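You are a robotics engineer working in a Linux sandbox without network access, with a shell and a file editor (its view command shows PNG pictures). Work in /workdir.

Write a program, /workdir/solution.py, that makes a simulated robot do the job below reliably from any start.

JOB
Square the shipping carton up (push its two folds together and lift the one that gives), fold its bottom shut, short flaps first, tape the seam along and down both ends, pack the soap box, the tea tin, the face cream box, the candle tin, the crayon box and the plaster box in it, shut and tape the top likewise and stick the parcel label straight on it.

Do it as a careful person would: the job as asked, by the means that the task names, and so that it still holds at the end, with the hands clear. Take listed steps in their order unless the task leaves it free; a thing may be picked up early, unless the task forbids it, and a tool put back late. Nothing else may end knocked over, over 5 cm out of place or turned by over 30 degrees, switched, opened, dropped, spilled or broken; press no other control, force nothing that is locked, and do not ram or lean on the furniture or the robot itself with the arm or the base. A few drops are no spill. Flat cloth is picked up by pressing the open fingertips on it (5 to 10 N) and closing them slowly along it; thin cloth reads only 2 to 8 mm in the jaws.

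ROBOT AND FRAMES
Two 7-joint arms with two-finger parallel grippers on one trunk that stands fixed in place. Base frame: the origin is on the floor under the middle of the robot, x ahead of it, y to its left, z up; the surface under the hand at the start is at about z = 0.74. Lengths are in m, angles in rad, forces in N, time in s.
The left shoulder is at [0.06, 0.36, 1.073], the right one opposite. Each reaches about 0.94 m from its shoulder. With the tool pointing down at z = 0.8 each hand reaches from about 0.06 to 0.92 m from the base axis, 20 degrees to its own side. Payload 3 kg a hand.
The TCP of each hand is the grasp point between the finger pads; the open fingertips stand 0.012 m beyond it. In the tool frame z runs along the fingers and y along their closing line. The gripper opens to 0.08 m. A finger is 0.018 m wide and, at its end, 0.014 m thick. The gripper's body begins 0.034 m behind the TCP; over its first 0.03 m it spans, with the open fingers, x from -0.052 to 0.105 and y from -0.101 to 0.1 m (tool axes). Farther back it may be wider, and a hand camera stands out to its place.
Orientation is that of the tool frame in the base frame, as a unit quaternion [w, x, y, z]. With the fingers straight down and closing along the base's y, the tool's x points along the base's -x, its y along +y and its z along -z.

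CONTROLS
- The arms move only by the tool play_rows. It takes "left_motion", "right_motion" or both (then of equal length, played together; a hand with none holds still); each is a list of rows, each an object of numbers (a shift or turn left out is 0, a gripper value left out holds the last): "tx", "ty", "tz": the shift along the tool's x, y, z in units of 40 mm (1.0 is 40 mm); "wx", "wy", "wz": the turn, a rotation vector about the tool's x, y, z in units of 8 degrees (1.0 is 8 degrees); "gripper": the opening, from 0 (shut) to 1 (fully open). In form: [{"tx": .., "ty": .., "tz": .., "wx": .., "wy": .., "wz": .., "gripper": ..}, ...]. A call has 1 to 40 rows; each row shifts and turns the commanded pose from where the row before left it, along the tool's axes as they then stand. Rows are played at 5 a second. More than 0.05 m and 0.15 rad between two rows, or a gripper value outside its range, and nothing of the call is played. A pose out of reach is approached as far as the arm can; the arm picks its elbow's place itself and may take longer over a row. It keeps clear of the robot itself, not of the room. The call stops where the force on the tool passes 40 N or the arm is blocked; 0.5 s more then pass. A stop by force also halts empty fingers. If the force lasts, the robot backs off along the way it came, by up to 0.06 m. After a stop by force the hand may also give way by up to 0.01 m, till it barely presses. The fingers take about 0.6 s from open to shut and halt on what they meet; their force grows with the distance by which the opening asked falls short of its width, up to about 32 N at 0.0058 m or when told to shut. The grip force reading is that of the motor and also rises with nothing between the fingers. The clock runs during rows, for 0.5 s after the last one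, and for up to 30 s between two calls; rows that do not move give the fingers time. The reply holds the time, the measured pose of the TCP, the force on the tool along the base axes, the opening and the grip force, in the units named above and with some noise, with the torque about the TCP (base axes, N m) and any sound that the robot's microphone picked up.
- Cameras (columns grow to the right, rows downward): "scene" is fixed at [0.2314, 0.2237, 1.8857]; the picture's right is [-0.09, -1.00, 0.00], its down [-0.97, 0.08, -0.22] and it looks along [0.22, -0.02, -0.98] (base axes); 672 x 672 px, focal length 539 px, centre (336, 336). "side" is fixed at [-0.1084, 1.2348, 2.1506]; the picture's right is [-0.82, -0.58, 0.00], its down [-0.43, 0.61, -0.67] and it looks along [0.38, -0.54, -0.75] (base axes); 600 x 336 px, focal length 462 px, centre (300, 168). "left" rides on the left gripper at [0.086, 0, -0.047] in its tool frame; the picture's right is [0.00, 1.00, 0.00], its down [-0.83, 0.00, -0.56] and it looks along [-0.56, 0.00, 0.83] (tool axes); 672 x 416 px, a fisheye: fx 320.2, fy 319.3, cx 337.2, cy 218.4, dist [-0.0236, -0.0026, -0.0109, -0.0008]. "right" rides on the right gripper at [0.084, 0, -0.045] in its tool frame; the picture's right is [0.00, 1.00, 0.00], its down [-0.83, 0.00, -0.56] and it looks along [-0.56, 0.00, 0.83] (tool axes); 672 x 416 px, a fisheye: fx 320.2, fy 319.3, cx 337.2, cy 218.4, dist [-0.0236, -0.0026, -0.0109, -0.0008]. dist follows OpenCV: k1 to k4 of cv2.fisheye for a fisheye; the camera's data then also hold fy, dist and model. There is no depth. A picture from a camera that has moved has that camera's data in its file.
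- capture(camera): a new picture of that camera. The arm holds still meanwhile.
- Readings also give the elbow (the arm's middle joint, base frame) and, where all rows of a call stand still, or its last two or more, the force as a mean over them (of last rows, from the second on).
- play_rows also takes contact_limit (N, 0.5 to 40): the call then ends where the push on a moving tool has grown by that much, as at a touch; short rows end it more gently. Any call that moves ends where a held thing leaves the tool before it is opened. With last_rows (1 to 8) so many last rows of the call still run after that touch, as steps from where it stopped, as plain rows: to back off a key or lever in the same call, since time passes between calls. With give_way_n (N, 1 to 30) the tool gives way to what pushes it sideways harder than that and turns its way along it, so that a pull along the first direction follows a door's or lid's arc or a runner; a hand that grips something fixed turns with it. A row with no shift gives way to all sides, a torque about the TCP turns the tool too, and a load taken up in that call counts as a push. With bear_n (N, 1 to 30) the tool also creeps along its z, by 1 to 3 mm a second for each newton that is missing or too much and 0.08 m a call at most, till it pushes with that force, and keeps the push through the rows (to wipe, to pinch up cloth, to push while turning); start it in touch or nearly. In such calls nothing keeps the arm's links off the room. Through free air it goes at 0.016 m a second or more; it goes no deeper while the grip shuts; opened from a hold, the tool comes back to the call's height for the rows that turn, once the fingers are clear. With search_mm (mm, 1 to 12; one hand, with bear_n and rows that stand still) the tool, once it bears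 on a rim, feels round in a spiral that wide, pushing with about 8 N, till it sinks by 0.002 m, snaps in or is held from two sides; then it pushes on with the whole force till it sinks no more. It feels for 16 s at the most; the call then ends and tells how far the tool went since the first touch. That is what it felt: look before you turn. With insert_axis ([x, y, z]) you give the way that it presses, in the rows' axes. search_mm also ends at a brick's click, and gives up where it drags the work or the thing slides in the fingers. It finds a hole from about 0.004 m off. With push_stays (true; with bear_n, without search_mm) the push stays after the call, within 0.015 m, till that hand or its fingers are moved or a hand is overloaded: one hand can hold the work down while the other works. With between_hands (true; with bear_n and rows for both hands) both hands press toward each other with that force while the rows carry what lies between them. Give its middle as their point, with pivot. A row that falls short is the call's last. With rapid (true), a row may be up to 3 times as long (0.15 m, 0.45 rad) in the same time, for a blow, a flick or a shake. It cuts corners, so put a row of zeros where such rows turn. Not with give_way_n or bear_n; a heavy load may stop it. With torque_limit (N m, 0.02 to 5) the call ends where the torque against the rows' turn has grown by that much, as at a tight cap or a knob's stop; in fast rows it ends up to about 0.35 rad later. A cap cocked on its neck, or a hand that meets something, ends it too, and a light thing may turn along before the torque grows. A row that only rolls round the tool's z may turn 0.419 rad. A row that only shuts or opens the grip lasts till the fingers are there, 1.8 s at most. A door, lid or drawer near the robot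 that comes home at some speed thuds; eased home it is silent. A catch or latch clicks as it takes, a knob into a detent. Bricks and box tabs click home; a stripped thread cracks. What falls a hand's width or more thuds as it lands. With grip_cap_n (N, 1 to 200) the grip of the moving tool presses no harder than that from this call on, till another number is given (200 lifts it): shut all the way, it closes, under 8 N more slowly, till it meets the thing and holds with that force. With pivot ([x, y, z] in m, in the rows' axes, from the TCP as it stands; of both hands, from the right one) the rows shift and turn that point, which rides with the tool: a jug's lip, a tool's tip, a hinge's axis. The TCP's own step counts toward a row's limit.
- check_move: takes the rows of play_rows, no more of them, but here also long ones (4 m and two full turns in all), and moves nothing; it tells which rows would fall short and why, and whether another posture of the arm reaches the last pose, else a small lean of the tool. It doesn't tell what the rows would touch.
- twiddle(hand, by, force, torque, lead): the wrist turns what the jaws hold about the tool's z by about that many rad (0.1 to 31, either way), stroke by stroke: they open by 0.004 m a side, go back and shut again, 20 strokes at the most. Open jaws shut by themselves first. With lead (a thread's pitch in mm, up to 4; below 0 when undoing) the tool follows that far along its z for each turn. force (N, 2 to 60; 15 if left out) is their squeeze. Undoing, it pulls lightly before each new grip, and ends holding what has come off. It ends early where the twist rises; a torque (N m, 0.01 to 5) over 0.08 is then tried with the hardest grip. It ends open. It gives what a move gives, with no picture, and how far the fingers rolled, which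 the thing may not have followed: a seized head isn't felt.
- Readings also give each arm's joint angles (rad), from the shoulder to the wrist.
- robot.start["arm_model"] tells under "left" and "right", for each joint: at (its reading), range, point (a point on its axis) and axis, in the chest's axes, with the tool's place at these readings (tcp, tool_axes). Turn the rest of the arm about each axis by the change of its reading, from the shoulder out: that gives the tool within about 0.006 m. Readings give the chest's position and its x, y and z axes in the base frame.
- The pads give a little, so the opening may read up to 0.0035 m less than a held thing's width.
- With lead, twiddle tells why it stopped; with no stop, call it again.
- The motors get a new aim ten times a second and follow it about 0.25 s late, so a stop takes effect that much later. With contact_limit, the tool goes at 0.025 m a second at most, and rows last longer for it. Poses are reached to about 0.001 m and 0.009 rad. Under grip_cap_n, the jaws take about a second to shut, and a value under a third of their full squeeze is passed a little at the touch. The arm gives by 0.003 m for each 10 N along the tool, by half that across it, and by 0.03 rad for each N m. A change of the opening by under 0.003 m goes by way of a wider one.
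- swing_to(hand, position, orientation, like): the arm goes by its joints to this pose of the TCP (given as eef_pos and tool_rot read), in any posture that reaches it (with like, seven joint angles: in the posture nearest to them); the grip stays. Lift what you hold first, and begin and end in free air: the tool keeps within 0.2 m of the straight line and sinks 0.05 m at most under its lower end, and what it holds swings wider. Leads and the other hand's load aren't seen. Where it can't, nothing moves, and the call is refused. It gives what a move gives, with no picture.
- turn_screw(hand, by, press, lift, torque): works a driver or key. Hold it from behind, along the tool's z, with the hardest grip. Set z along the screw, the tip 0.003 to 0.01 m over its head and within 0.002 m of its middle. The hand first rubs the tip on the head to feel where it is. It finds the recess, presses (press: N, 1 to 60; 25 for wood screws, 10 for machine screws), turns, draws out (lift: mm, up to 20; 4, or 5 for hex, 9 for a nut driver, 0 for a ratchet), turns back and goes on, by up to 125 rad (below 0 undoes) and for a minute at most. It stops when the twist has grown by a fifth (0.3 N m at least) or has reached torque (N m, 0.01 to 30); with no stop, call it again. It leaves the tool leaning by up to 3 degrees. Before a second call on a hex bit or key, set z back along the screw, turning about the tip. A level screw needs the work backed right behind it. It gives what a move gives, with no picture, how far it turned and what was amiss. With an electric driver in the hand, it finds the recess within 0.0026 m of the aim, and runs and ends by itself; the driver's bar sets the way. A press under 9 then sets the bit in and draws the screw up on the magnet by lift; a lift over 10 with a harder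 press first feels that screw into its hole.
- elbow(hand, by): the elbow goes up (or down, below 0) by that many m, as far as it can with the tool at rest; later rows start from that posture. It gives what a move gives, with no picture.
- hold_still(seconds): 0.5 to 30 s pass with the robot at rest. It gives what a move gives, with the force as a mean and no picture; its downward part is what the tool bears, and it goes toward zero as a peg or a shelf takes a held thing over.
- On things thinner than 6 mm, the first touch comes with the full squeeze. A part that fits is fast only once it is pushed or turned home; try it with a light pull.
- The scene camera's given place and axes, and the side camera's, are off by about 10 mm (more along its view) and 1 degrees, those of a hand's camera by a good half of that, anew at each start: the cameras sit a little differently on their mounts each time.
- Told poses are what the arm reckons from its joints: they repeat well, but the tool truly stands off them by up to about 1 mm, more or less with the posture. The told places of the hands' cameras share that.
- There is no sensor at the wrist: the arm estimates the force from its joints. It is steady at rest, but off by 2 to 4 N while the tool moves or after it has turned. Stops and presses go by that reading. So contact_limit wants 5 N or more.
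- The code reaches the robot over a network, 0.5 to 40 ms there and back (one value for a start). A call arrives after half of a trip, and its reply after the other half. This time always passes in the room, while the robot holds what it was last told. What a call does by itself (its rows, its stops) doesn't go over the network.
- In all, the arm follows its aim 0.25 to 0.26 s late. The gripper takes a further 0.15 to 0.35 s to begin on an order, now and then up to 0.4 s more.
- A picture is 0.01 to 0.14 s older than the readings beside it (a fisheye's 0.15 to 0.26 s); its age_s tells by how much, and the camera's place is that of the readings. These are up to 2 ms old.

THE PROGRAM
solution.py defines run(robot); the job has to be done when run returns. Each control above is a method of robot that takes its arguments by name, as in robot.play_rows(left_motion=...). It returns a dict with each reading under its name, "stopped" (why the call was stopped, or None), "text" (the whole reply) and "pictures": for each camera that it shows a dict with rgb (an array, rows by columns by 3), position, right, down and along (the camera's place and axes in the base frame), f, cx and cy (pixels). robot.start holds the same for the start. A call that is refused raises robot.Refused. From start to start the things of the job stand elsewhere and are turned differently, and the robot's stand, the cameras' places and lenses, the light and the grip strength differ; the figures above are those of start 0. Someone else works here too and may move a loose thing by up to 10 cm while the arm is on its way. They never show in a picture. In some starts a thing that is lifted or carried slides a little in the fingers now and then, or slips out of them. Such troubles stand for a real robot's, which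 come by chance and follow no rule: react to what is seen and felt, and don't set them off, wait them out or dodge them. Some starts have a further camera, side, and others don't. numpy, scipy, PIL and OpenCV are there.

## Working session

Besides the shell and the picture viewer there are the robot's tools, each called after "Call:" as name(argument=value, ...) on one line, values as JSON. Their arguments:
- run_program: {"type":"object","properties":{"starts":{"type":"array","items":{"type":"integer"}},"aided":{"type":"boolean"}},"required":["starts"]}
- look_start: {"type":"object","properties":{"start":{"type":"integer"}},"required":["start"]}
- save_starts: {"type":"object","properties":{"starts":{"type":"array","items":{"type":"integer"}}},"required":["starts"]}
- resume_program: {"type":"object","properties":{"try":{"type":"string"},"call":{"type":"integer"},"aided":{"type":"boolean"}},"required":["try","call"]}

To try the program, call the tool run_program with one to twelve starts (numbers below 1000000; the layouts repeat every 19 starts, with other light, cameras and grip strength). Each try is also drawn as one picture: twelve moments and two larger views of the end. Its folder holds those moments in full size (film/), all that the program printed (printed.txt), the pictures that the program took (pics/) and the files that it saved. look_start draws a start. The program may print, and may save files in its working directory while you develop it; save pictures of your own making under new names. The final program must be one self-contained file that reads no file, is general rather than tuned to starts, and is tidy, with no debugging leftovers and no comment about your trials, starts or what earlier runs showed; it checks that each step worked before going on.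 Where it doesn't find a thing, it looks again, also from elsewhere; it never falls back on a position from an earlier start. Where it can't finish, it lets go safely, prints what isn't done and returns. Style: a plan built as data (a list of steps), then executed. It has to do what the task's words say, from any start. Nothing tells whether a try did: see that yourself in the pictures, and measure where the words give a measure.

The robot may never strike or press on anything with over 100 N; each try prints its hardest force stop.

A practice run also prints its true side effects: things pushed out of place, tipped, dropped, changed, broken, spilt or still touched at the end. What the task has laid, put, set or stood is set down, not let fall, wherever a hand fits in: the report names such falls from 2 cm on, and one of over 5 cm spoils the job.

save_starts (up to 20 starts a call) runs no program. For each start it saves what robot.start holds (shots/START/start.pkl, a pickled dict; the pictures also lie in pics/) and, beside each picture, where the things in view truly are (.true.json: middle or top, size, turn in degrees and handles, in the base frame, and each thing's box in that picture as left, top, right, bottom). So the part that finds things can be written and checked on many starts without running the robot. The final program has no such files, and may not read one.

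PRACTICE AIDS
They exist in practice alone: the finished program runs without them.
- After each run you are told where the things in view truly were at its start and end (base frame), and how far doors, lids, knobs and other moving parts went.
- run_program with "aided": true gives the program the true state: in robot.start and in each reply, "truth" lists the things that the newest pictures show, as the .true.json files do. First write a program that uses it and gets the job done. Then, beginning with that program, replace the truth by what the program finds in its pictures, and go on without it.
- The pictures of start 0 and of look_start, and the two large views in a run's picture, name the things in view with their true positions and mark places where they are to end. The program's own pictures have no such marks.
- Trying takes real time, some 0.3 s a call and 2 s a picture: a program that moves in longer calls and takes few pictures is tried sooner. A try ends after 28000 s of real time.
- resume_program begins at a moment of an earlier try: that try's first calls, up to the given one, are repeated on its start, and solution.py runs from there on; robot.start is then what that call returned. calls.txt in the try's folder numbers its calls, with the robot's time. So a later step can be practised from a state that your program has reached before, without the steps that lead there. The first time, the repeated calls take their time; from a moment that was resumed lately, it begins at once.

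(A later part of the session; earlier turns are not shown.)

```bash
cd /workdir; sed -n 1,400p src/h_job.py
```

```text
# ---------------------------------------------------------------------------- the job

# Where the left and right hand look over the table from: x, y, z, yaw, pitch, roll.
ROUND = (((0.42, 0.45, 1.12, 0, 0, 0), (0.42, -0.12, 1.12, 0, 0, 0)),
         ((0.50, 0.50, 1.08, 0, 40, 0), (0.52, 0.05, 1.08, 0, 32, 0)),
         ((0.50, 0.62, 1.08, -20, 15, -30), (0.50, -0.10, 1.10, -45, 10, -25)),
         ((0.50, 0.32, 1.10, 45, 10, 25), (0.52, -0.28, 1.06, 0, 40, 0)),
         ((0.52, 0.20, 1.10, -30, 25, 0), (0.45, -0.20, 1.10, 30, 15, 15)))
SQUEEZE = 0.0085


def hands_at(*poses):
    return np.concatenate([placed(tool, hand_balls()) for tool in poses])


def border_balls(corners):
    return np.pad(outline(corners, 0.025)[:, 0], ((0, 0), (0, 1)))


class Job:
    """The steps of the job, and what is known of the things."""

    def __init__(self, robot):
        self.rig = Rig(robot)
        self.eyes = Eyes(self.rig)
        self.table = self.tray = self.leaflet = self.gun = self.label = self.flat = self.carton = None
        self.gun_home = self.pinch = None
        self.gun_slip = pose()  # how far the gun has slid along its handle, in the tool's frame
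        self.items, self.taken = {}, set()
        self.otherwise = []  # other ways in which the carton may stand
        self.put_down = {}  # for each hand that holds something, how to put that down
        self.strips, self.flaws = Counter(), []

    # ------------------------------------------------------------------------ looking

    def survey(self):
        """Looks over the table, and again from elsewhere while something is missing."""
        views = []
        for aside in ((0, 0, 0), (0.03, 0.07, -0.03), (-0.04, -0.04, 0.05)):
            for stations in ROUND:
                self.rig.reach(*(pose(vec(x, y, z) + aside) @ turn(X, roll) @ turn(Z, yaw) @ turn(Y, pitch) @ DOWN
                                 for x, y, z, yaw, pitch, roll in stations))
                views += self.eyes.take()
            missing = self.take_stock(self.eyes.calibrate(views))
            if not missing:
                return
        raise Trouble("not found: " + ", ".join(missing))

    def take_stock(self, views):
        """Finds everything in these views; returns the names of what is not there."""
        top = TopView(views, TABLE + 0.005)
        self.table, self.leaflet = find_table(top), find_leaflet(top)
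        area = table_area(self.table)
        self.flat, self.gun, self.label = (find(views, **area) for find in (find_flat, find_gun, find_label))
        self.items = {item: find_item(item, views, **area) for item in ITEMS}
        things = {"leaflet": self.leaflet, "carton": self.flat, "tape gun": self.gun, "label": self.label,
                  **{item.name: place for item, place in self.items.items()}}
        missing = [name for name, place in things.items() if place is None]
        if not missing:
            self.tray = find_tray(views, self.items.values())
            self.rig.room = {**furniture(self.table), "tray": tray_boxes(self.tray), "gun": gun_boxes(self.gun),
                             "leaflet": leaflet_boxes(self.leaflet), "feeder": feeder_boxes(self.label),
                             "items": item_boxes(self.items)}
        return missing

    def locate(self, name, find, near, *hands):
        """Finds a thing from where these hands are or, failing that, from elsewhere."""
        found = find(self.eyes.snap(*hands))
        for bearing, slope in ((45, 60), (75, 50), (30, 40)):
            if found is None:
                for hand in hands:
                    self.rig.reach(**{hand: look_pose(near[:3, 3], -own_side(hand) * bearing, slope, 0.42)})
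                found = find(self.eyes.snap(*hands))
        if found is None:
            raise Trouble(f"the {name} is not to be seen")
        return found

    def expect(self, carton, *otherwise):
        self.carton, self.otherwise, self.rig.room["carton"] = carton, otherwise, carton.boxes()

    def watch(self, hand, distance=0.36):
        middle = apply(self.carton.frame, (0, 0, -0.03))
        bearing = np.interp(middle[0], (0.40, 0.52), (-88, -60)) if hand == "left" else 60
        return look_pose(middle, bearing, 45, distance)

    def locate_carton(self, *hands):
        guesses = [self.carton, *self.otherwise]
        self.expect(self.locate("carton", lambda views: find_carton(views, *guesses), self.carton.frame, *hands))
        return self.carton

    def see_carton(self):
        self.rig.reach(*map(self.watch, HANDS))
        return self.locate_carton(*HANDS)

    def see_flaps_again(self):
        """Looks at the carton, whose flaps may have sprung back."""
        sprung = self.carton._replace(upper=np.minimum(self.carton.upper, (70, 70, 50, 50)), taped=False)
        self.expect(self.carton, sprung, *self.otherwise[-4:])
        return self.see_carton()

    # ------------------------------------------------------------------------ after a trouble

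    def lift_clear(self, *hands):
        rig = self.rig
        rig.retreat(**{hand: lifted(rig.aim[hand], np.clip(TABLE + 0.33 - rig.aim[hand][2, 3], 0, 0.2))
                       for hand in hands}, speed=0.08)

    def let_go(self, *hands):
        """Puts down what these hands hold, opens them and lifts them clear."""
        rig = self.rig
        for hand in hands:
            if hand in self.put_down:
                self.put_down[hand]()
                self.release(hand, rig.opening(hand) + 0.014)
            elif rig.opening(hand) < 0.06:
                rig.jaws(hand, rig.opening(hand) + 0.01)
        self.lift_clear(*hands)

    def release(self, hand, opening):
        self.rig.jaws(hand, opening)
        self.rig.load[hand] = NO_BALLS
        del self.put_down[hand]

    def recover(self, keeps):
        """Frees the hands, but for one that keeps its hold, and looks how the carton stands."""
        self.let_go(*(hand for hand in HANDS if hand != keeps))
        if self.carton and not keeps:
            self.see_flaps_again()

    # ------------------------------------------------------------------------ choosing places

    def free_spot(self, balls, near, yaws, inset, extra=lambda spot: 0):
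        """A frame on the table, close to the given one, at which the balls are clear of everything."""
        edge, others = self.table[0, 3], self.rig.boxes(but=("table", "carton", "shelf", "stand"))
        places = np.array(list(itertools.product(max(edge + inset, 0.45) + np.arange(0, 0.13, 0.01),
                                                 near[1, 3] + np.arange(-0.2, 0.201, 0.01), [TABLE], [0])))
        spots = []
        for yaw in yaws:
            gaps = clearance(placed(turn(Z, yaw), balls) + places[:, None], others)
            costs = (norm(places[:, :2] - near[:2, 3], axis=1) + abs(wrap(yaw - yaw_of(near))) / 400
                     + 15 * np.maximum(0.008 - gaps, 0) + 2 * np.maximum(0.025 - gaps, 0))
            spots += [(costs[k], level(*places[k, :3], yaw)) for k in np.argsort(costs)[:5]]
        return min(spots, key=lambda spot: spot[0] + extra(spot[1]))[1]

    def work_spot(self):
        """Where the right arm can run the tape gun over the carton from end to end."""
        left, right = (self.rig.arms[hand].shoulder[:2] for hand in HANDS)
        others = self.rig.boxes(but=("table", "carton", "stand"))
        walls = border_balls(oblong(-0.125, -0.09, 0.125, 0.09, 0.015))
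        far_end = lifted(np.concatenate([TAPE_APPROACH, TAPE_CLIMB]), UPRIGHT_RIM - TABLE)
        hand = np.concatenate([hands_at(*far_end), [(*apply(tool, (0, 0, -0.21)), 0.075) for tool in far_end]])

        def cost(spot):
            return (abs(norm(spot[:2, 3] - right) - 0.625) + abs(spot[1, 3] - 0.05) / 3
                    + np.interp(norm(spot[:2, 3] - left), (0.33, 0.38, 0.42, 0.6, 0.8), (0.8, 0.04, 0, 0, 0.2))
                    + 2 * max(self.table[0, 3] + 0.115 - spot[0, 3], 0)
                    + 10 * max(0.01 - clearance(placed(spot, hand), self.rig.room["leaflet"]), 0)
                    + 10 * max(0.045 - clearance(placed(spot, walls), others), 0))

        return min((level(*right, TABLE, bearing) @ shift(distance) @ turn(Z, yaw) for bearing in range(28, 62)
                    for distance, yaw in ((0.595, -44), (0.61, -44), (0.625, -45), (0.64, -46))), key=cost)

    # ------------------------------------------------------------------------ setting the carton up

    def see_flat(self):
        middle = self.flat @ shift(WIDTH / 2)
        self.flat = self.locate("flat carton", lambda views: find_flat(views, **around(middle, 0.36)), middle, *HANDS)
        return self.flat

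    def lay_out(self):
        """Slides the flat carton to where both hands have room at its folds."""
        rig = self.rig
        if self.carton and self.carton.skew < 75:
            return
        self.carton, rig.room["carton"] = None, []
        border = border_balls(oblong(-0.122, -0.138, 0.292, 0.138, 0.01))
        needed = np.concatenate([border, hands_at(stop_pose(-0.01), raise_pose(2, 0, -0.01))])
        middle = shift(WIDTH / 2)

        def scraping(spot):
            way = [placed(between(self.flat @ middle, spot, share) @ inv(middle), border) for share in sweep(0, 1, 0.1)]
            gaps = clearance(np.array(way), rig.boxes(but=("table", "carton", "stand")))
            overhang = self.table[0, 3] - apply(spot, (-0.205, -0.07, 0))[0]
            return 15 * max(min(gaps[0], 0.012) - gaps.min(), overhang, 0) + (yaw_of(spot) + 90) ** 2 / 4000

        spot = self.free_spot(placed(inv(middle), needed), self.flat @ middle, range(-110, -64, 5), 0.12, scraping)

        def hands(*stations):
            return {hand: [lifted(drag_pose(hand, between(self.flat @ middle, spot, share) @ inv(middle)), z)
                           for share, z in stations] for hand in HANDS}

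        rig.reach(**hands((0, 0.2)), jaws=dict.fromkeys(HANDS, 0.004))
        self.see_flat()
        slide = [(share, -0.004) for share in sweep(0, 1, 1 / (1 + apart(self.flat, spot)[1] // 10))]
        rig.reach(**hands((0, 0.012), *slide))
        rig.go(**hands(slide[0]), speed=0.025)
        rig.go(**hands(*slide), speed=0.05)
        rig.rise(*HANDS)
        self.flat = spot @ inv(middle)
        rig.reach(self.flat @ shift(0.03, 0, 0.22) @ stop_pose(0),
                  self.flat @ shift(-0.02, -0.05, 0.22) @ raise_pose(2, 0), jaws={"left": 0.03, "right": OPEN})
        if apart(self.see_flat() @ middle, spot)[0] > 0.02:
            raise Trouble("the flat carton has not followed the hands")

    def square(self):
        """Pushes the folds together, lifts the right one, and bends the creases past square."""
        rig, flat, angle = self.rig, self.flat, 12

        def arc(start, end):
            return [flat @ raise_pose(a) for a in sweep(start, end, 5)]

        if self.carton is None:
            left, right = flat @ stop_pose(-0.01), flat @ raise_pose(2, 0.0005, -0.01)
        elif abs(self.carton.skew) > 12:
            angle = 90 - self.carton.skew
            flat = self.carton.frame @ inv(Carton.lying(shift(drift(angle)), angle).frame)
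            flat[2, 3] = TABLE
            left, right = flat @ stop_pose(-0.01), flat @ raise_pose(angle, press=-0.012)
        else:
            return
        rig.room["carton"] = []
        rig.reach([lifted(left, 0.17 if self.carton else 0.03), left], [lifted(right, 0.03), right, *arc(angle, 135)],
                  jaws={"left": 0.03, "right": OPEN})
        rig.go(lifted(left, 0.012), lifted(right, 0.006), speed=0.08)
        rig.go([left, flat @ stop_pose(0.008)], [right, right if self.carton else flat @ raise_pose(2, 0.0005)],
               speed=0.01)
        if self.carton is None:
            rig.go(right=[flat @ raise_pose(a, 0.0005) for a in (5, 8, 12, 16, 20, 25, 30, 35, 40)], speed=0.04)
            rig.wait(1)
            rig.go(right=[flat @ raise_pose(*at) for at in ((30, 0.001, -0.002), (20, 0.003, -0.008),
                                                            (12, 0.007, -0.012))], speed=0.08)
        self.expect(Carton.lying(flat @ shift(0.045), 88), *(Carton.lying(flat, a) for a in (68, 48, 28, 4)))
        rig.go(right=arc(angle, 90), speed=0.08)
        rig.retreat(left=[flat @ shift(-x, 0, z) @ stop_pose(0) for x, z in ((0.02, 0.02), (0.05, 0.1))])
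        rig.reach(left=flat @ shift(-0.07, 0.07, 0.21) @ stop_pose(0))
        rig.go(right=arc(95, 135), speed=0.08)
        rig.wait(4)
        rig.go(right=arc(130, 85) + [flat @ shift(0.02, 0, 0.05) @ raise_pose(85, 0)], speed=0.12)
        if abs(self.see_carton().skew) > 12:
            raise Trouble("the carton is not square")

    def tumble(self, start, end, half, first, last, rename=lambda carton: carton):
        """Both hands squeeze the carton, lift it, and roll it by swinging from the first angle to the last.

        start and end are level frames midway between the hands, with x toward the right hand.
        """
        rig, before = self.rig, self.carton
        after = rename(before._replace(frame=end @ turn(X, last - first) @ inv(start) @ before.frame))
        high = [lifted(frame, TABLE + 0.21 - frame[2, 3]) for frame in (start, end)]
        carry = [(between(*high, share), -SQUEEZE, first + (last - first) * share) for share in sweep(0, 1, 1 / 12)]

        def hands(*stations):
            return {hand: [frame @ squeeze_pose(side, half + gap, angle) for frame, gap, angle in stations]
                    for hand, side in zip(HANDS, (-1, 1))}

        def squeeze():
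            return (rig.force("right") - rig.force("left")) @ start[:3, 0] / 2

        def set_down(frame, angle, *by_way_of):
            rig.go(**hands(*by_way_of, (lifted(frame, 0.02), -SQUEEZE, angle)), speed=0.2)
            rig.go(**hands((frame, -SQUEEZE, angle), (frame, 0.006, angle)), speed=0.04)
            rig.go(**hands((lifted(frame, 0.01), 0.025, angle), (lifted(frame, 0.07), 0.06, angle)))

        def carry_on():
            done = np.argmin([apart(rig.aim["left"], tool)[1] for tool in hands(*carry)["left"]])
            set_down(*((end, last, *carry[done:]) if done else (start, first)))

        rig.reach(**hands((lifted(start, 0.04), 0.04, first), (start, 0, first), *carry, (end, 0.02, last)),
                  jaws=dict.fromkeys(HANDS, 0.03))
        rig.go(**hands((start, 0.012, first)), speed=0.15)
        idle = squeeze()
        rig.go(**hands((start, -SQUEEZE, first)), speed=0.03)
        if squeeze() - idle < 6:
            raise Trouble("the carton is not between the hands")
        self.expect(after, before)
        self.put_down["left"] = carry_on
        set_down(end, last, *carry)
        del self.put_down["left"]
        if apart(self.see_carton().frame, after.frame)[1] > 45:
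            raise Trouble("the carton has not turned over")

    def tumbling_spot(self, half, *grips):
        """Room to turn the carton, and for the hands at these heights and angles."""
        hands = [shift(z=z) @ squeeze_pose(side, half + 0.02, angle) for z, angle in grips for side in (-1, 1)]
        return self.free_spot(np.concatenate([hands_at(*hands), beads((0, 0, 0.01), (0, 0, 0.27), 0.15)]),
                              level(*self.work_spot()[:3, 3], -90), range(-105, -69, 5), 0.11)

    def upturn(self):
        """Stands the carton on its top flaps."""
        frame, half, height = self.carton.frame, LENGTH / 2 + CARD, LONG.length + HEIGHT / 2 + 0.001
        if frame[2, 2] < 0.5:
            # Named the other way round, it will be turned clockwise, so that its dragging flaps keep it square.
            self.tumble(level(*apply(frame, (0, 0, -HEIGHT / 2)), yaw_of(frame)),
                        lifted(self.tumbling_spot(half, (height, -60)), height), half, 30, -60,
                        lambda carton: carton._replace(frame=carton.frame @ turn(Z, 180)))

    def bring(self):
        """Draws the carton to the work spot by its right flap."""
        rig, spot = self.rig, self.work_spot()
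        for _ in range(4):
            frame = self.carton.frame
            goal = lifted(spot, frame[2, 3] - TABLE)
            distance, angle = apart(frame, goal)
            if distance < 0.012 and angle < 3:
                return
            point = flap_point(LONG, -1, self.carton.upper[2], 0.07)
            path = rig.easiest("right", [[between(frame, goal, share) @ pose(point) @ axes(-Z, way * X)
                                          for share in sweep(0, 1, 8 / max(angle, 8))] for way in (-1, 1)])
            rig.reach(right=[lifted(path[0], 0.04), *path], jaws={"right": 0.04})
            rig.go(right=path[0], speed=0.12)
            rig.jaws("right", 0)
            rig.go(right=[lifted(tool, 0.004) for tool in path], speed=0.1)
            rig.jaws("right", 0.04)
            rig.rise("right")
            self.expect(self.carton._replace(frame=goal))
            self.see_carton()
        raise Trouble("the carton does not follow to the work spot")

    def turn_upright(self):
        """Two quarter turns, end over end."""
        half, on_end, upright = WIDTH / 2 + CARD, LENGTH / 2 + CARD + 0.001, 0.075
        spot = self.tumbling_spot(half, (on_end + 0.015, -62), (upright, 28))
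        if self.carton.taped and self.carton.frame[2, 2] > 0.5:
            self.tumble(self.carton.frame @ shift(z=-0.04) @ turn(Z, -90), lifted(spot, on_end), half, -60, 30)
        if self.carton.taped:
            frame = self.carton.frame
            self.tumble(level(*apply(frame, (0.015, 0, -upright)), yaw_of(frame @ turn(Z, -90))),
                        lifted(spot, upright + CARD), half, -62, 28,
                        lambda carton: Carton(carton.frame @ shift(z=-HEIGHT) @ turn(Y, 180), 0, lower=(90,) * 4))

    # ------------------------------------------------------------------------ flaps

    def bend(self, flaps, angle, sway=0.0):
        """Creases a pair of flaps to this angle, from which they spring about half way back.

        Swaying to and fro on the table lets a carton that is out of square give way to them.
        """
        rig, carton, inward, paths = self.rig, self.carton, angle >= 0, {}
        far_hand = "right" if flaps is SHORT and apply(carton.frame, 0.2 * X)[1] < 0.03 else "left"
        upper = list(carton.upper)
        for hand in HANDS:
            side = 1 if hand == far_hand else -1
            k = flaps.first + (side > 0)
            arc = [carton.frame @ bend_pose(hand, flaps, side, a, inward)
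                   for a in np.linspace(upper[k], angle, 31 if sway else abs(angle) // 12 + 4)]
            beside = pose(carton.frame[:3, :3] @ flaps.out * side * (0.016 if inward else -0.012)) @ arc[0]
            back = [arc[round(share * (len(arc) - 1))] for share in (0.85, 0.7, 0.5)]
            arc = [pose(carton.frame[:3, 1] * sway * sin(60 * n) * (n > 6)) @ tool for n, tool in enumerate(arc)]
            paths[hand] = [lifted(beside, 0.045), beside, *arc], [*back, lifted(back[-1], 0.08)]
            upper[k] = (upper[k] + angle) / 2
        rig.reach(**{hand: there for hand, (there, _) in paths.items()}, jaws=dict.fromkeys(HANDS, OPEN))
        rig.go(**{hand: there[1:] for hand, (there, _) in paths.items()}, speed=0.12)
        rig.wait(1)
        rig.go(**{hand: back for hand, (_, back) in paths.items()}, speed=0.15)
        self.expect(carton._replace(upper=upper))
        return self.see_carton().upper[flaps.first:flaps.first + 2]

    def spread(self, flaps):
        if max(self.bend(flaps, -92)) > -30:
            raise Trouble("a flap is still in the way")

    def gather(self, flaps, angle):
        if min(self.bend(flaps, angle)) < angle - 40:
            raise Trouble("a flap still stands out")

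    def fold_short(self, angle):
        if min(self.bend(SHORT, angle, 0.011 if abs(self.carton.skew) > 1.5 else 0)) < 45:
            raise Trouble("a short flap is still open")

    def fold_long(self):
        """Pins the short flaps and folds the long ones over them; the left hand stays on these."""
        rig, frame = self.rig, self.carton.frame
        right, left = self.carton.upper[2:]
        push = [frame @ push_pose(angle) for angle in sweep(right, max(right, 45), 8)]
        ready = push[0] @ shift(z=-0.018)
        flatten = [frame @ push_pose(angle) for angle in (52, 60, 70, 80, 94) if angle > right]
        work = [ready @ shift(z=-0.03), *push, flatten[0]]
        if max(right, left) < 35:
            over, near, pin, *away = (frame @ shift(0, y, z) @ pin_pose()
                                      for y, z in ((-0.01, 0.11), (-0.01, 0.03), (0, 0), (0.01, 0.03), (0.03, 0.12)))
            rig.reach([over, pin], work, jaws={"left": OPEN, "right": 0})
            rig.go([near, pin], ready, speed=0.1)
            rig.go(right=push, speed=0.08)
            rig.retreat(left=away)
        else:
            rig.reach(right=work, jaws={"right": 0})
            rig.go(right=push, speed=0.04)
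        rig.go(right=flatten, speed=0.08)
        self.expect(self.carton._replace(upper=(90, 90, 90, left)))
        hold = [frame @ hold_pose(angle) for angle in sweep(min(left, 70), 90, 10)]
        beside = hold[0] @ shift(0, 0.015)
        rig.reach(left=[lifted(beside, 0.05), *hold], jaws={"left": 0.06})
        rig.go(left=[beside, *hold[:-1]], speed=0.1)
        rig.bear("left", hold[-1], 16)
        rig.go(right=frame @ shift(0.01, -0.05, 0.07) @ push_pose(92))
        self.expect(self.carton._replace(upper=(90,) * 4))

    def see_seam(self):
```

```bash
cd /workdir; sed -n 400,760p src/h_job.py
```

```text
    def see_seam(self):
        frame = self.carton.frame
        self.rig.reach(right=look_pose(apply(frame, (0.03, 0, -0.02)), yaw_of(frame) + 85, 42, 0.36))
        if min(self.locate_carton("right").upper) < 90:
            raise Trouble("a long flap is still open")

    # ------------------------------------------------------------------------ taping

    def slide_gun(self, goal):
        """Slides the gun on the table with the fingertips, so that the hand's body stays high."""
        rig = self.rig
        start, end = (lifted(gun @ GUN_GRIP, 0.035) for gun in (self.gun, goal))
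        rig.reach(right=[lifted(start, 0.035), start, end], jaws={"right": 0.045})
        rig.go(right=start, speed=0.08)
        rig.jaws("right", 0)
        rig.go(right=end, speed=0.05)
        rig.jaws("right", 0.045)
        self.gun, rig.room["gun"] = goal, gun_boxes(goal)

    def take_gun(self):
        rig = self.rig
        rig.reach(right=self.gun @ shift(0.03, 0, 0.17) @ GUN_GRIP, jaws={"right": 0.045})
        self.gun = self.locate("tape gun", lambda views: find_gun(views, **table_area(self.table)), self.gun, "right")
        if self.gun_home is None:
            self.gun_home = self.gun
        rig.room["gun"] = gun_boxes(self.gun)
        others = rig.boxes(but=("table", "gun"))

        def cramped(gun):
            gap = clearance(placed(gun @ GUN_GRIP, hand_balls(0.045)), others)
            return 10 * max(0.008 - gap, 0) + apart(gun, self.gun)[0]

        free = min((self.gun @ shift(-back) for back in sweep(0, 0.04, 0.01)), key=cramped)
        if apart(free, self.gun)[0] > 0.005:
            self.slide_gun(free)
        grip = self.gun @ GUN_GRIP
        rig.reach(right=[lifted(grip, 0.05), grip])
        rig.go(right=grip, contact_limit=10)
        if apart(rig.tool("right"), grip)[0] > 0.005:
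            raise Trouble("the hand does not get round the tape gun")
        if rig.jaws("right", 0) > 0.026:
            rig.rise("right", by=0.002, jaws={"right": 0.04})
            rig.jaws("right", 0)
        if not 0.017 < rig.opening("right") < 0.026:
            raise Trouble("the tape gun is not in the hand")
        rig.room["gun"], rig.load["right"] = [], SAGGING_GUN_BALLS
        self.put_down["right"], self.gun_slip = self.lower_gun, pose()
        rig.rise("right", by=0.11)

    def lower_gun(self):
        """Lays the gun where it was taken from, by feel, since it may have slid in the fingers."""
        rig, grip = self.rig, self.gun @ GUN_GRIP @ self.gun_slip
        if rig.opening("right") > 0.01:
            rig.load["right"] = SAGGING_GUN_BALLS
            rig.reach(right=[lifted(grip, 0.11), grip])
            rig.go(right=lifted(grip, 0.001), contact_limit=16)
        rig.room["gun"] = gun_boxes(self.gun)

    def set_gun(self):
        """Straightens the gun in the fingers, and feels on the carton's top how far it has slid."""
        rig, frame = self.rig, self.carton.frame
        rig.reach(right=frame @ TAPE_TRACK)
        rig.go(right=frame @ GUN_STRAIGHTEN[1:3])
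        rig.go(right=frame @ GUN_STRAIGHTEN[3], speed=0.03)
        over, touch = frame @ GUN_FEEL
        rig.load["right"] = GUN_BALLS
        rig.go(right=[*frame @ GUN_STRAIGHTEN[4:], over])
        if rig.go(right=lifted(touch, -0.012), contact_limit=5):
            raise Trouble("the tape gun does not meet the carton")
        rig.bear("right", lifted(rig.aim["right"], 0.002), 8)
        self.gun_slip = shift((rig.tool("right")[2, 3] - touch[2, 3]) / touch[2, 0])
        if abs(self.gun_slip[0, 3]) > 0.022:
            raise Trouble("the tape gun has slid in the hand")

    def start_tape(self):
        """Presses the tape's end on the far wall and rolls up over the edge."""
        rig, frame = self.rig, self.carton.frame
        self.set_gun()
        rig.go(right=frame @ TAPE_APPROACH @ self.gun_slip, speed=0.15)
        rig.heard.clear()
        rig.go(right=frame @ TAPE_CLIMB @ self.gun_slip, speed=0.04, spin=25)
        if "rip" not in rig.heard:
            rig.rise("right", by=0.04)
            raise Trouble("the tape has not stuck to the carton")

    def run_tape(self):
        """Runs the gun along the seam and down the near end, and cuts the tape there.

        The tape ties the gun to the carton, so a stop on the way does not end the run.
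        """
        rig, frame = self.rig, self.carton.frame
        brace = frame @ brace_pose()

        def roll(track, **options):
            with suppress(Trouble):
                rig.go(right=frame @ track @ self.gun_slip, **options)

        roll(TAPE_FAR_HALF, speed=0.07)
        with suppress(Trouble):
            rig.rise("left", by=0.03, speed=0.1)
            rig.reach(left=[lifted(brace, 0.03), brace], jaws={"left": OPEN})
            rig.bear("left", brace, 20)
        roll(TAPE_NEAR_HALF, speed=0.15)
        rig.heard.clear()
        roll(TAPE_DESCENT, speed=0.04, spin=18)
        for cut in (TAPE_CUT, *TAPE_CUT_HARDER):
            roll(cut, speed=0.06, spin=18)
            if "snap" in rig.heard:
                break
        roll(TAPE_LEAVE, speed=0.15)
        with suppress(Trouble):
            rig.go(left=frame @ shift(0, 0.06, 0.08) @ brace_pose())
        self.expect(self.carton._replace(taped=True))

    def return_gun(self):
        rig = self.rig
        if "right" in self.put_down:
            self.lower_gun()
            self.release("right", 0.045)
        rig.rise("right", by=0.07)
        if apart(self.gun, self.gun_home)[0] > 0.015:
            self.slide_gun(self.gun_home)
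            rig.rise("right", by=0.04)
        self.gun_home = None

    def check_tape(self, part):
        """Looks at the seam and both its ends.  A gap is given a second strip."""
        rig, frame = self.rig, self.see_flaps_again().frame
        if not self.carton.taped:
            raise Trouble("the flaps have come open")
        near, far = apply(frame, [(x, 0, -0.01) for x in (-0.1, 0.12)])
        beyond = [[look_pose(far, yaw_of(frame) + bearing, slope, distance)]
                  for bearing in (-150, -135, -120) for slope in (50, 58) for distance in (0.2, 0.24)]
        costs = [10 * max(0.02 - clearance(hands_at(*way), rig.boxes()), 0) + k / 500 for k, way in enumerate(beyond)]
        rig.reach(rig.easiest("left", beyond, costs), look_pose(near, yaw_of(frame) + 45, 45, 0.26))
        gaps = untaped(self.eyes.snap(), self.carton)
        self.strips[part] += 1
        if gaps and self.strips[part] < 2:
            raise Trouble("no tape is seen on the " + " and ".join(gaps))
        self.flaws += [f"tape the {part}'s {gap}" for gap in gaps]

    # ------------------------------------------------------------------------ packing

    def grips(self, item, place):
        """The ways to take an item that lies at place, so that it will stand level in the carton."""
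        height, off = (item.size[2] - 0.008, -0.008) if item.side > 0 else (max(item.size[2] - 0.009, 0.015), 0.008)
        facing = pose(rotation=item_pose(item, 0, 0)[:3, :3])
        turns = range(0, 360, 15) if item.round else range(0, 360, 90) if item.side > 0 else (90, 270)
        away = np.cross(unit((place[:3, 3] - self.rig.arms["left"].shoulder) * (1, 1, 0)), Z)
        for lean in (0, 6, 12):
            for angle in turns:
                grip = place @ turn(Z, angle) @ shift(0, off, height) @ facing
                yield lean, pose(grip[:3, 3], turn(away, lean)[:3, :3] @ grip[:3, :3])

    def best_grip(self, item):
        """The grip on the item that suits the arm and keeps clear of its neighbours, with a pose above it."""
        rig = self.rig
        rig.room["items"] = item_boxes({each: place for each, place in self.items.items() if each is not item})
        others, hand = rig.boxes(but=("tray", "table")), hand_balls(item.size[1] + 0.014)
        choices = list(self.grips(item, self.items[item]))
        swept = np.array([[placed(lifted(grip, z), hand) for z in sweep(0, 0.09, 0.02)] for _, grip in choices])
        costs = [lean / 150 + 20 * max(0.002 - gaps.min(), 0) for (lean, _), gaps in zip(choices, clearance(swept, others))]
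        return rig.easiest("left", [[lifted(grip, 0.09), grip] for _, grip in choices], costs)

    def pick(self, item):
        """Lifts the item; returns how high over its foot it is held."""
        rig, (length, width, height) = self.rig, item.size
        rig.reach(self.best_grip(item), self.watch("right", 0.46), jaws={"left": width + 0.014})
        place = self.items[item] = self.locate(
            item.name, lambda views: find_item(item, views, **table_area(self.table)), self.items[item], "left")
        over, grip = self.best_grip(item)

        def lower():
            rig.reach(left=[lifted(grip, 0.045), grip])
            rig.go(left=grip, contact_limit=8)

        lower()
        found, quality = fit_item(item, self.eyes.snap("left"), place, 0.02)
        if apart(rig.tool("left"), grip)[0] > 0.004 or apart(found, place)[0] > 0.007 or quality < 0.3:
            raise Trouble(f"the {item.name} is not between the fingers")
        if abs(rig.jaws("left", 0) - width) > 0.006:
            raise Trouble(f"the {item.name} is not in the hand")
        spare = (length - width) / 2
        shape = np.array(beads((-spare, 0, height / 2), (spare, 0, height / 2), 0.03))
        rig.load["left"] = placed(inv(grip) @ place, shape)
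        self.put_down["left"] = lambda: rig.opening("left") > 0.01 and lower()
        self.taken.add(item)
        rig.go(left=over)
        return grip[2, 3] - place[2, 3]

    def stow(self, item, held):
        """Stands the item in the carton, by feel, and pushes it on to its end."""
        rig, (_, width, height) = self.rig, item.size

        def poses(*stations):
            return [self.carton.frame @ item_pose(item, *station) for station in stations]

        rig.reach(left=poses((0, 0.19), (0.026, 0.04, 12), (-0.019, 0.04, -5)))
        self.locate_carton("right")
        if rig.opening("left") < 0.01:
            raise Trouble(f"the {item.name} has slipped out")
        rig.go(left=poses((0, 0.19), (0, held + 0.04), (0.026, held + 0.026, 12)), speed=0.15)
        rig.go(left=poses((0.026, held - 0.005, 12)), contact_limit=8)
        self.release("left", width + 0.012)
        if item.row:
            rig.go(left=poses((0.02, height + 0.024, 10)), speed=0.1)
            rig.go(left=poses((-0.019, height + 0.024, -5)), speed=0.05, jaws={"left": 0})
            rig.go(left=poses((-0.019, height, -5), (0.008, height)), speed=0.06)
            rig.jaws("left", OPEN)
        rig.go(left=poses((0, height + 0.025), (0, 0.19)), jaws={"left": width + 0.012})

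    def lies_inside(self, item):
        self.rig.reach(left=self.carton.frame @ item_pose(item, 0, 0.19))
        return share_inside(item, self.eyes.snap("left"), self.carton) > 0.25

    def pack(self, item):
        if item not in self.taken or not self.lies_inside(item):
            self.stow(item, self.pick(item))
            if not self.lies_inside(item):
                raise Trouble(f"the {item.name} is not seen in the carton")
        del self.items[item]

    # ------------------------------------------------------------------------ labelling

    def over_label_place(self, height):
        return lifted(self.carton.frame @ LABEL_PLACE, height)

    def take_label(self):
        """Peels the label off the feeder, and looks how it lies in the fingers."""
        rig = self.rig
        rig.reach(self.watch("left"), look_pose(self.label[:3, 3], -45, 64, 0.22), jaws={"right": 0.036})
        self.label = self.locate("label", lambda views: find_label(views, **around(self.label, 0.2)),
                                 self.label, "right")
        rig.room["feeder"] = feeder_boxes(self.label)
        over, before, grip, peeled = (self.label @ shift(x, 0, z) @ LABEL_PINCH
                                      for x, z in ((-0.04, 0.06), (-0.04, 0), (0, 0), (-0.07, 0.07)))

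        def put_back():
            rig.reach(right=[lifted(grip, 0.05), grip])
            rig.go(right=grip, speed=0.05)
            rig.jaws("right", 0.036)
            rig.go(right=before, speed=0.05)

        rig.reach(right=[over, before, grip])
        rig.go(right=before)
        rig.go(right=grip, speed=0.08)
        rig.jaws("right", 0)
        rig.load["right"], self.put_down["right"] = np.array(beads((0, 0, 0.03), (0, 0, 0.09), 0.04)), put_back
        rig.go(right=peeled, speed=0.06)
        rig.rise("right")
        shown = self.over_label_place(0.06)
        rig.reach(look_pose(shown[:3, 3], yaw_of(shown) - 100, 55, 0.27),
                  [self.over_label_place(z) @ LABEL_PINCH for z in (0.14, 0.016)])
        rig.go(right=shown @ LABEL_PINCH, speed=0.12)
        held = self.locate("label", lambda views: find_label(views, shown[2, 3], **around(shown, 0.11)), shown, "left")
        self.pinch = inv(held) @ shown @ LABEL_PINCH

    def lay_label(self):
        """The left hand pins the label's far end on the carton before the right one lets go."""
        rig, goal = self.rig, self.over_label_place(0)
        if "right" in self.put_down:
            pin = goal @ fingertip((0.046, 0, 0), turn(Y, 25) @ axes(-Z, X), x=FINGER_WIDTH / 2)
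            rig.reach(left=[lifted(pin, 0.09), pin], jaws={"left": 0.02})
            rig.go(lifted(pin, 0.04), lifted(goal @ self.pinch, 0.016), speed=0.08)
            rig.bear("left", pin, 6)
            self.release("right", 0.006)
        rig.retreat(right=[goal @ shift(*by) @ self.pinch for by in ((-0.03, 0, 0.03), (-0.06, -0.06, 0.08))],
                    speed=0.06)

    def press_label(self):
        """Smooths the label from its middle outward, by opening the fingers on it."""
        rig, goal = self.rig, self.over_label_place(0)
        rig.reach(right=self.watch("right", 0.42))
        for y in (0, -0.025, 0.025):
            spot = goal @ fingertip((0, y, 0), axes(-Z, Y))
            rig.rise("left", by=0.02, jaws={"left": 0})
            rig.reach(left=[lifted(spot, 0.015), spot])
            rig.bear("left", spot, 8)
            rig.jaws("left", OPEN)
        rig.rise("left")

    def check_label(self):
        frame, place = self.see_carton().frame, self.over_label_place(0)
        label = inv(frame) @ self.locate(
            "label", lambda views: find_label(views, place[2, 3], **around(place, 0.16)), place, *HANDS)
        if abs(wrap(yaw_of(label), 180)) > 6 or abs(label[1, 3]) > (WIDTH - LABEL_WIDTH) / 2 + 2 * CARD:
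            self.flaws.append("get the label straight on the top")


# ---------------------------------------------------------------------------- the plan

# After a trouble the work goes on from so many steps back; the hand named in keeps holds on meanwhile.
Step = namedtuple("Step", "title action arguments back keeps", defaults=[(), 0, None])
TRIES = 4


def shutting(part, depth):
    return [Step(f"fold the {part}'s short flaps", Job.fold_short, (depth,)),
            Step(f"fold the {part}'s long flaps", Job.fold_long),
            Step(f"see that the {part} is shut", Job.see_seam, back=1),
            Step("take the tape gun", Job.take_gun, back=1, keeps="left"),
            Step(f"start the tape on the {part}'s far end", Job.start_tape, back=2, keeps="left"),
            Step(f"tape the {part}'s seam and near end", Job.run_tape),
            Step("put the tape gun back", Job.return_gun, keeps="right"),
            Step(f"check the {part}'s tape", Job.check_tape, (part,), back=6)]


PLAN = [
    Step("find the things", Job.survey),
    Step("make room round the flat carton", Job.lay_out),
    Step("square the carton up", Job.square, back=1),
    Step("turn its bottom up", Job.upturn),
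    Step("bring it into the tape gun's reach", Job.bring),
    *shutting("bottom", 128),
    Step("turn the carton upright", Job.turn_upright),
    Step("bring it into the tape gun's reach", Job.bring),
    Step("spread the top's short flaps", Job.spread, (SHORT,)),
    Step("spread the top's long flaps", Job.spread, (LONG,)),
    *(Step(f"pack the {item.name}", Job.pack, (item,)) for item in ITEMS),
    Step("set the top's short flaps upright", Job.gather, (SHORT, 30)),
    Step("set the top's long flaps upright", Job.gather, (LONG, 0)),
    *shutting("top", 120),
    Step("take the label", Job.take_label),
    Step("lay the label on the carton", Job.lay_label, keeps="right"),
    Step("press the label down", Job.press_label),
    Step("check the label", Job.check_label),
]


def execute(job, plan, at=0):
    """Works through the plan; returns the steps that are left undone."""
    troubles, failed = Counter(), None
    while at < len(plan):
        step = plan[at]
        try:
            if failed:
                job.recover(failed.keeps)
                failed = None
            step.action(job, *step.arguments)
            at += 1
        except (Trouble, job.rig.robot.Refused) as trouble:
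            print(f"Trouble in the step '{step.title}': {trouble}")
            troubles[at] += 1
            if troubles[at] == TRIES:
                break
            if not failed:
                failed, at = step, at - step.back
    return plan[at:]


def run(robot):
    job = Job(robot)
    undone = [step.title for step in execute(job, PLAN)]
    if undone:
        for hand in HANDS:
            with suppress(Trouble, robot.Refused):
                job.let_go(hand)
    undone = job.flaws + undone
    print("Not done: " + "; ".join(undone) if undone else "The parcel is packed, taped and labelled.")
```

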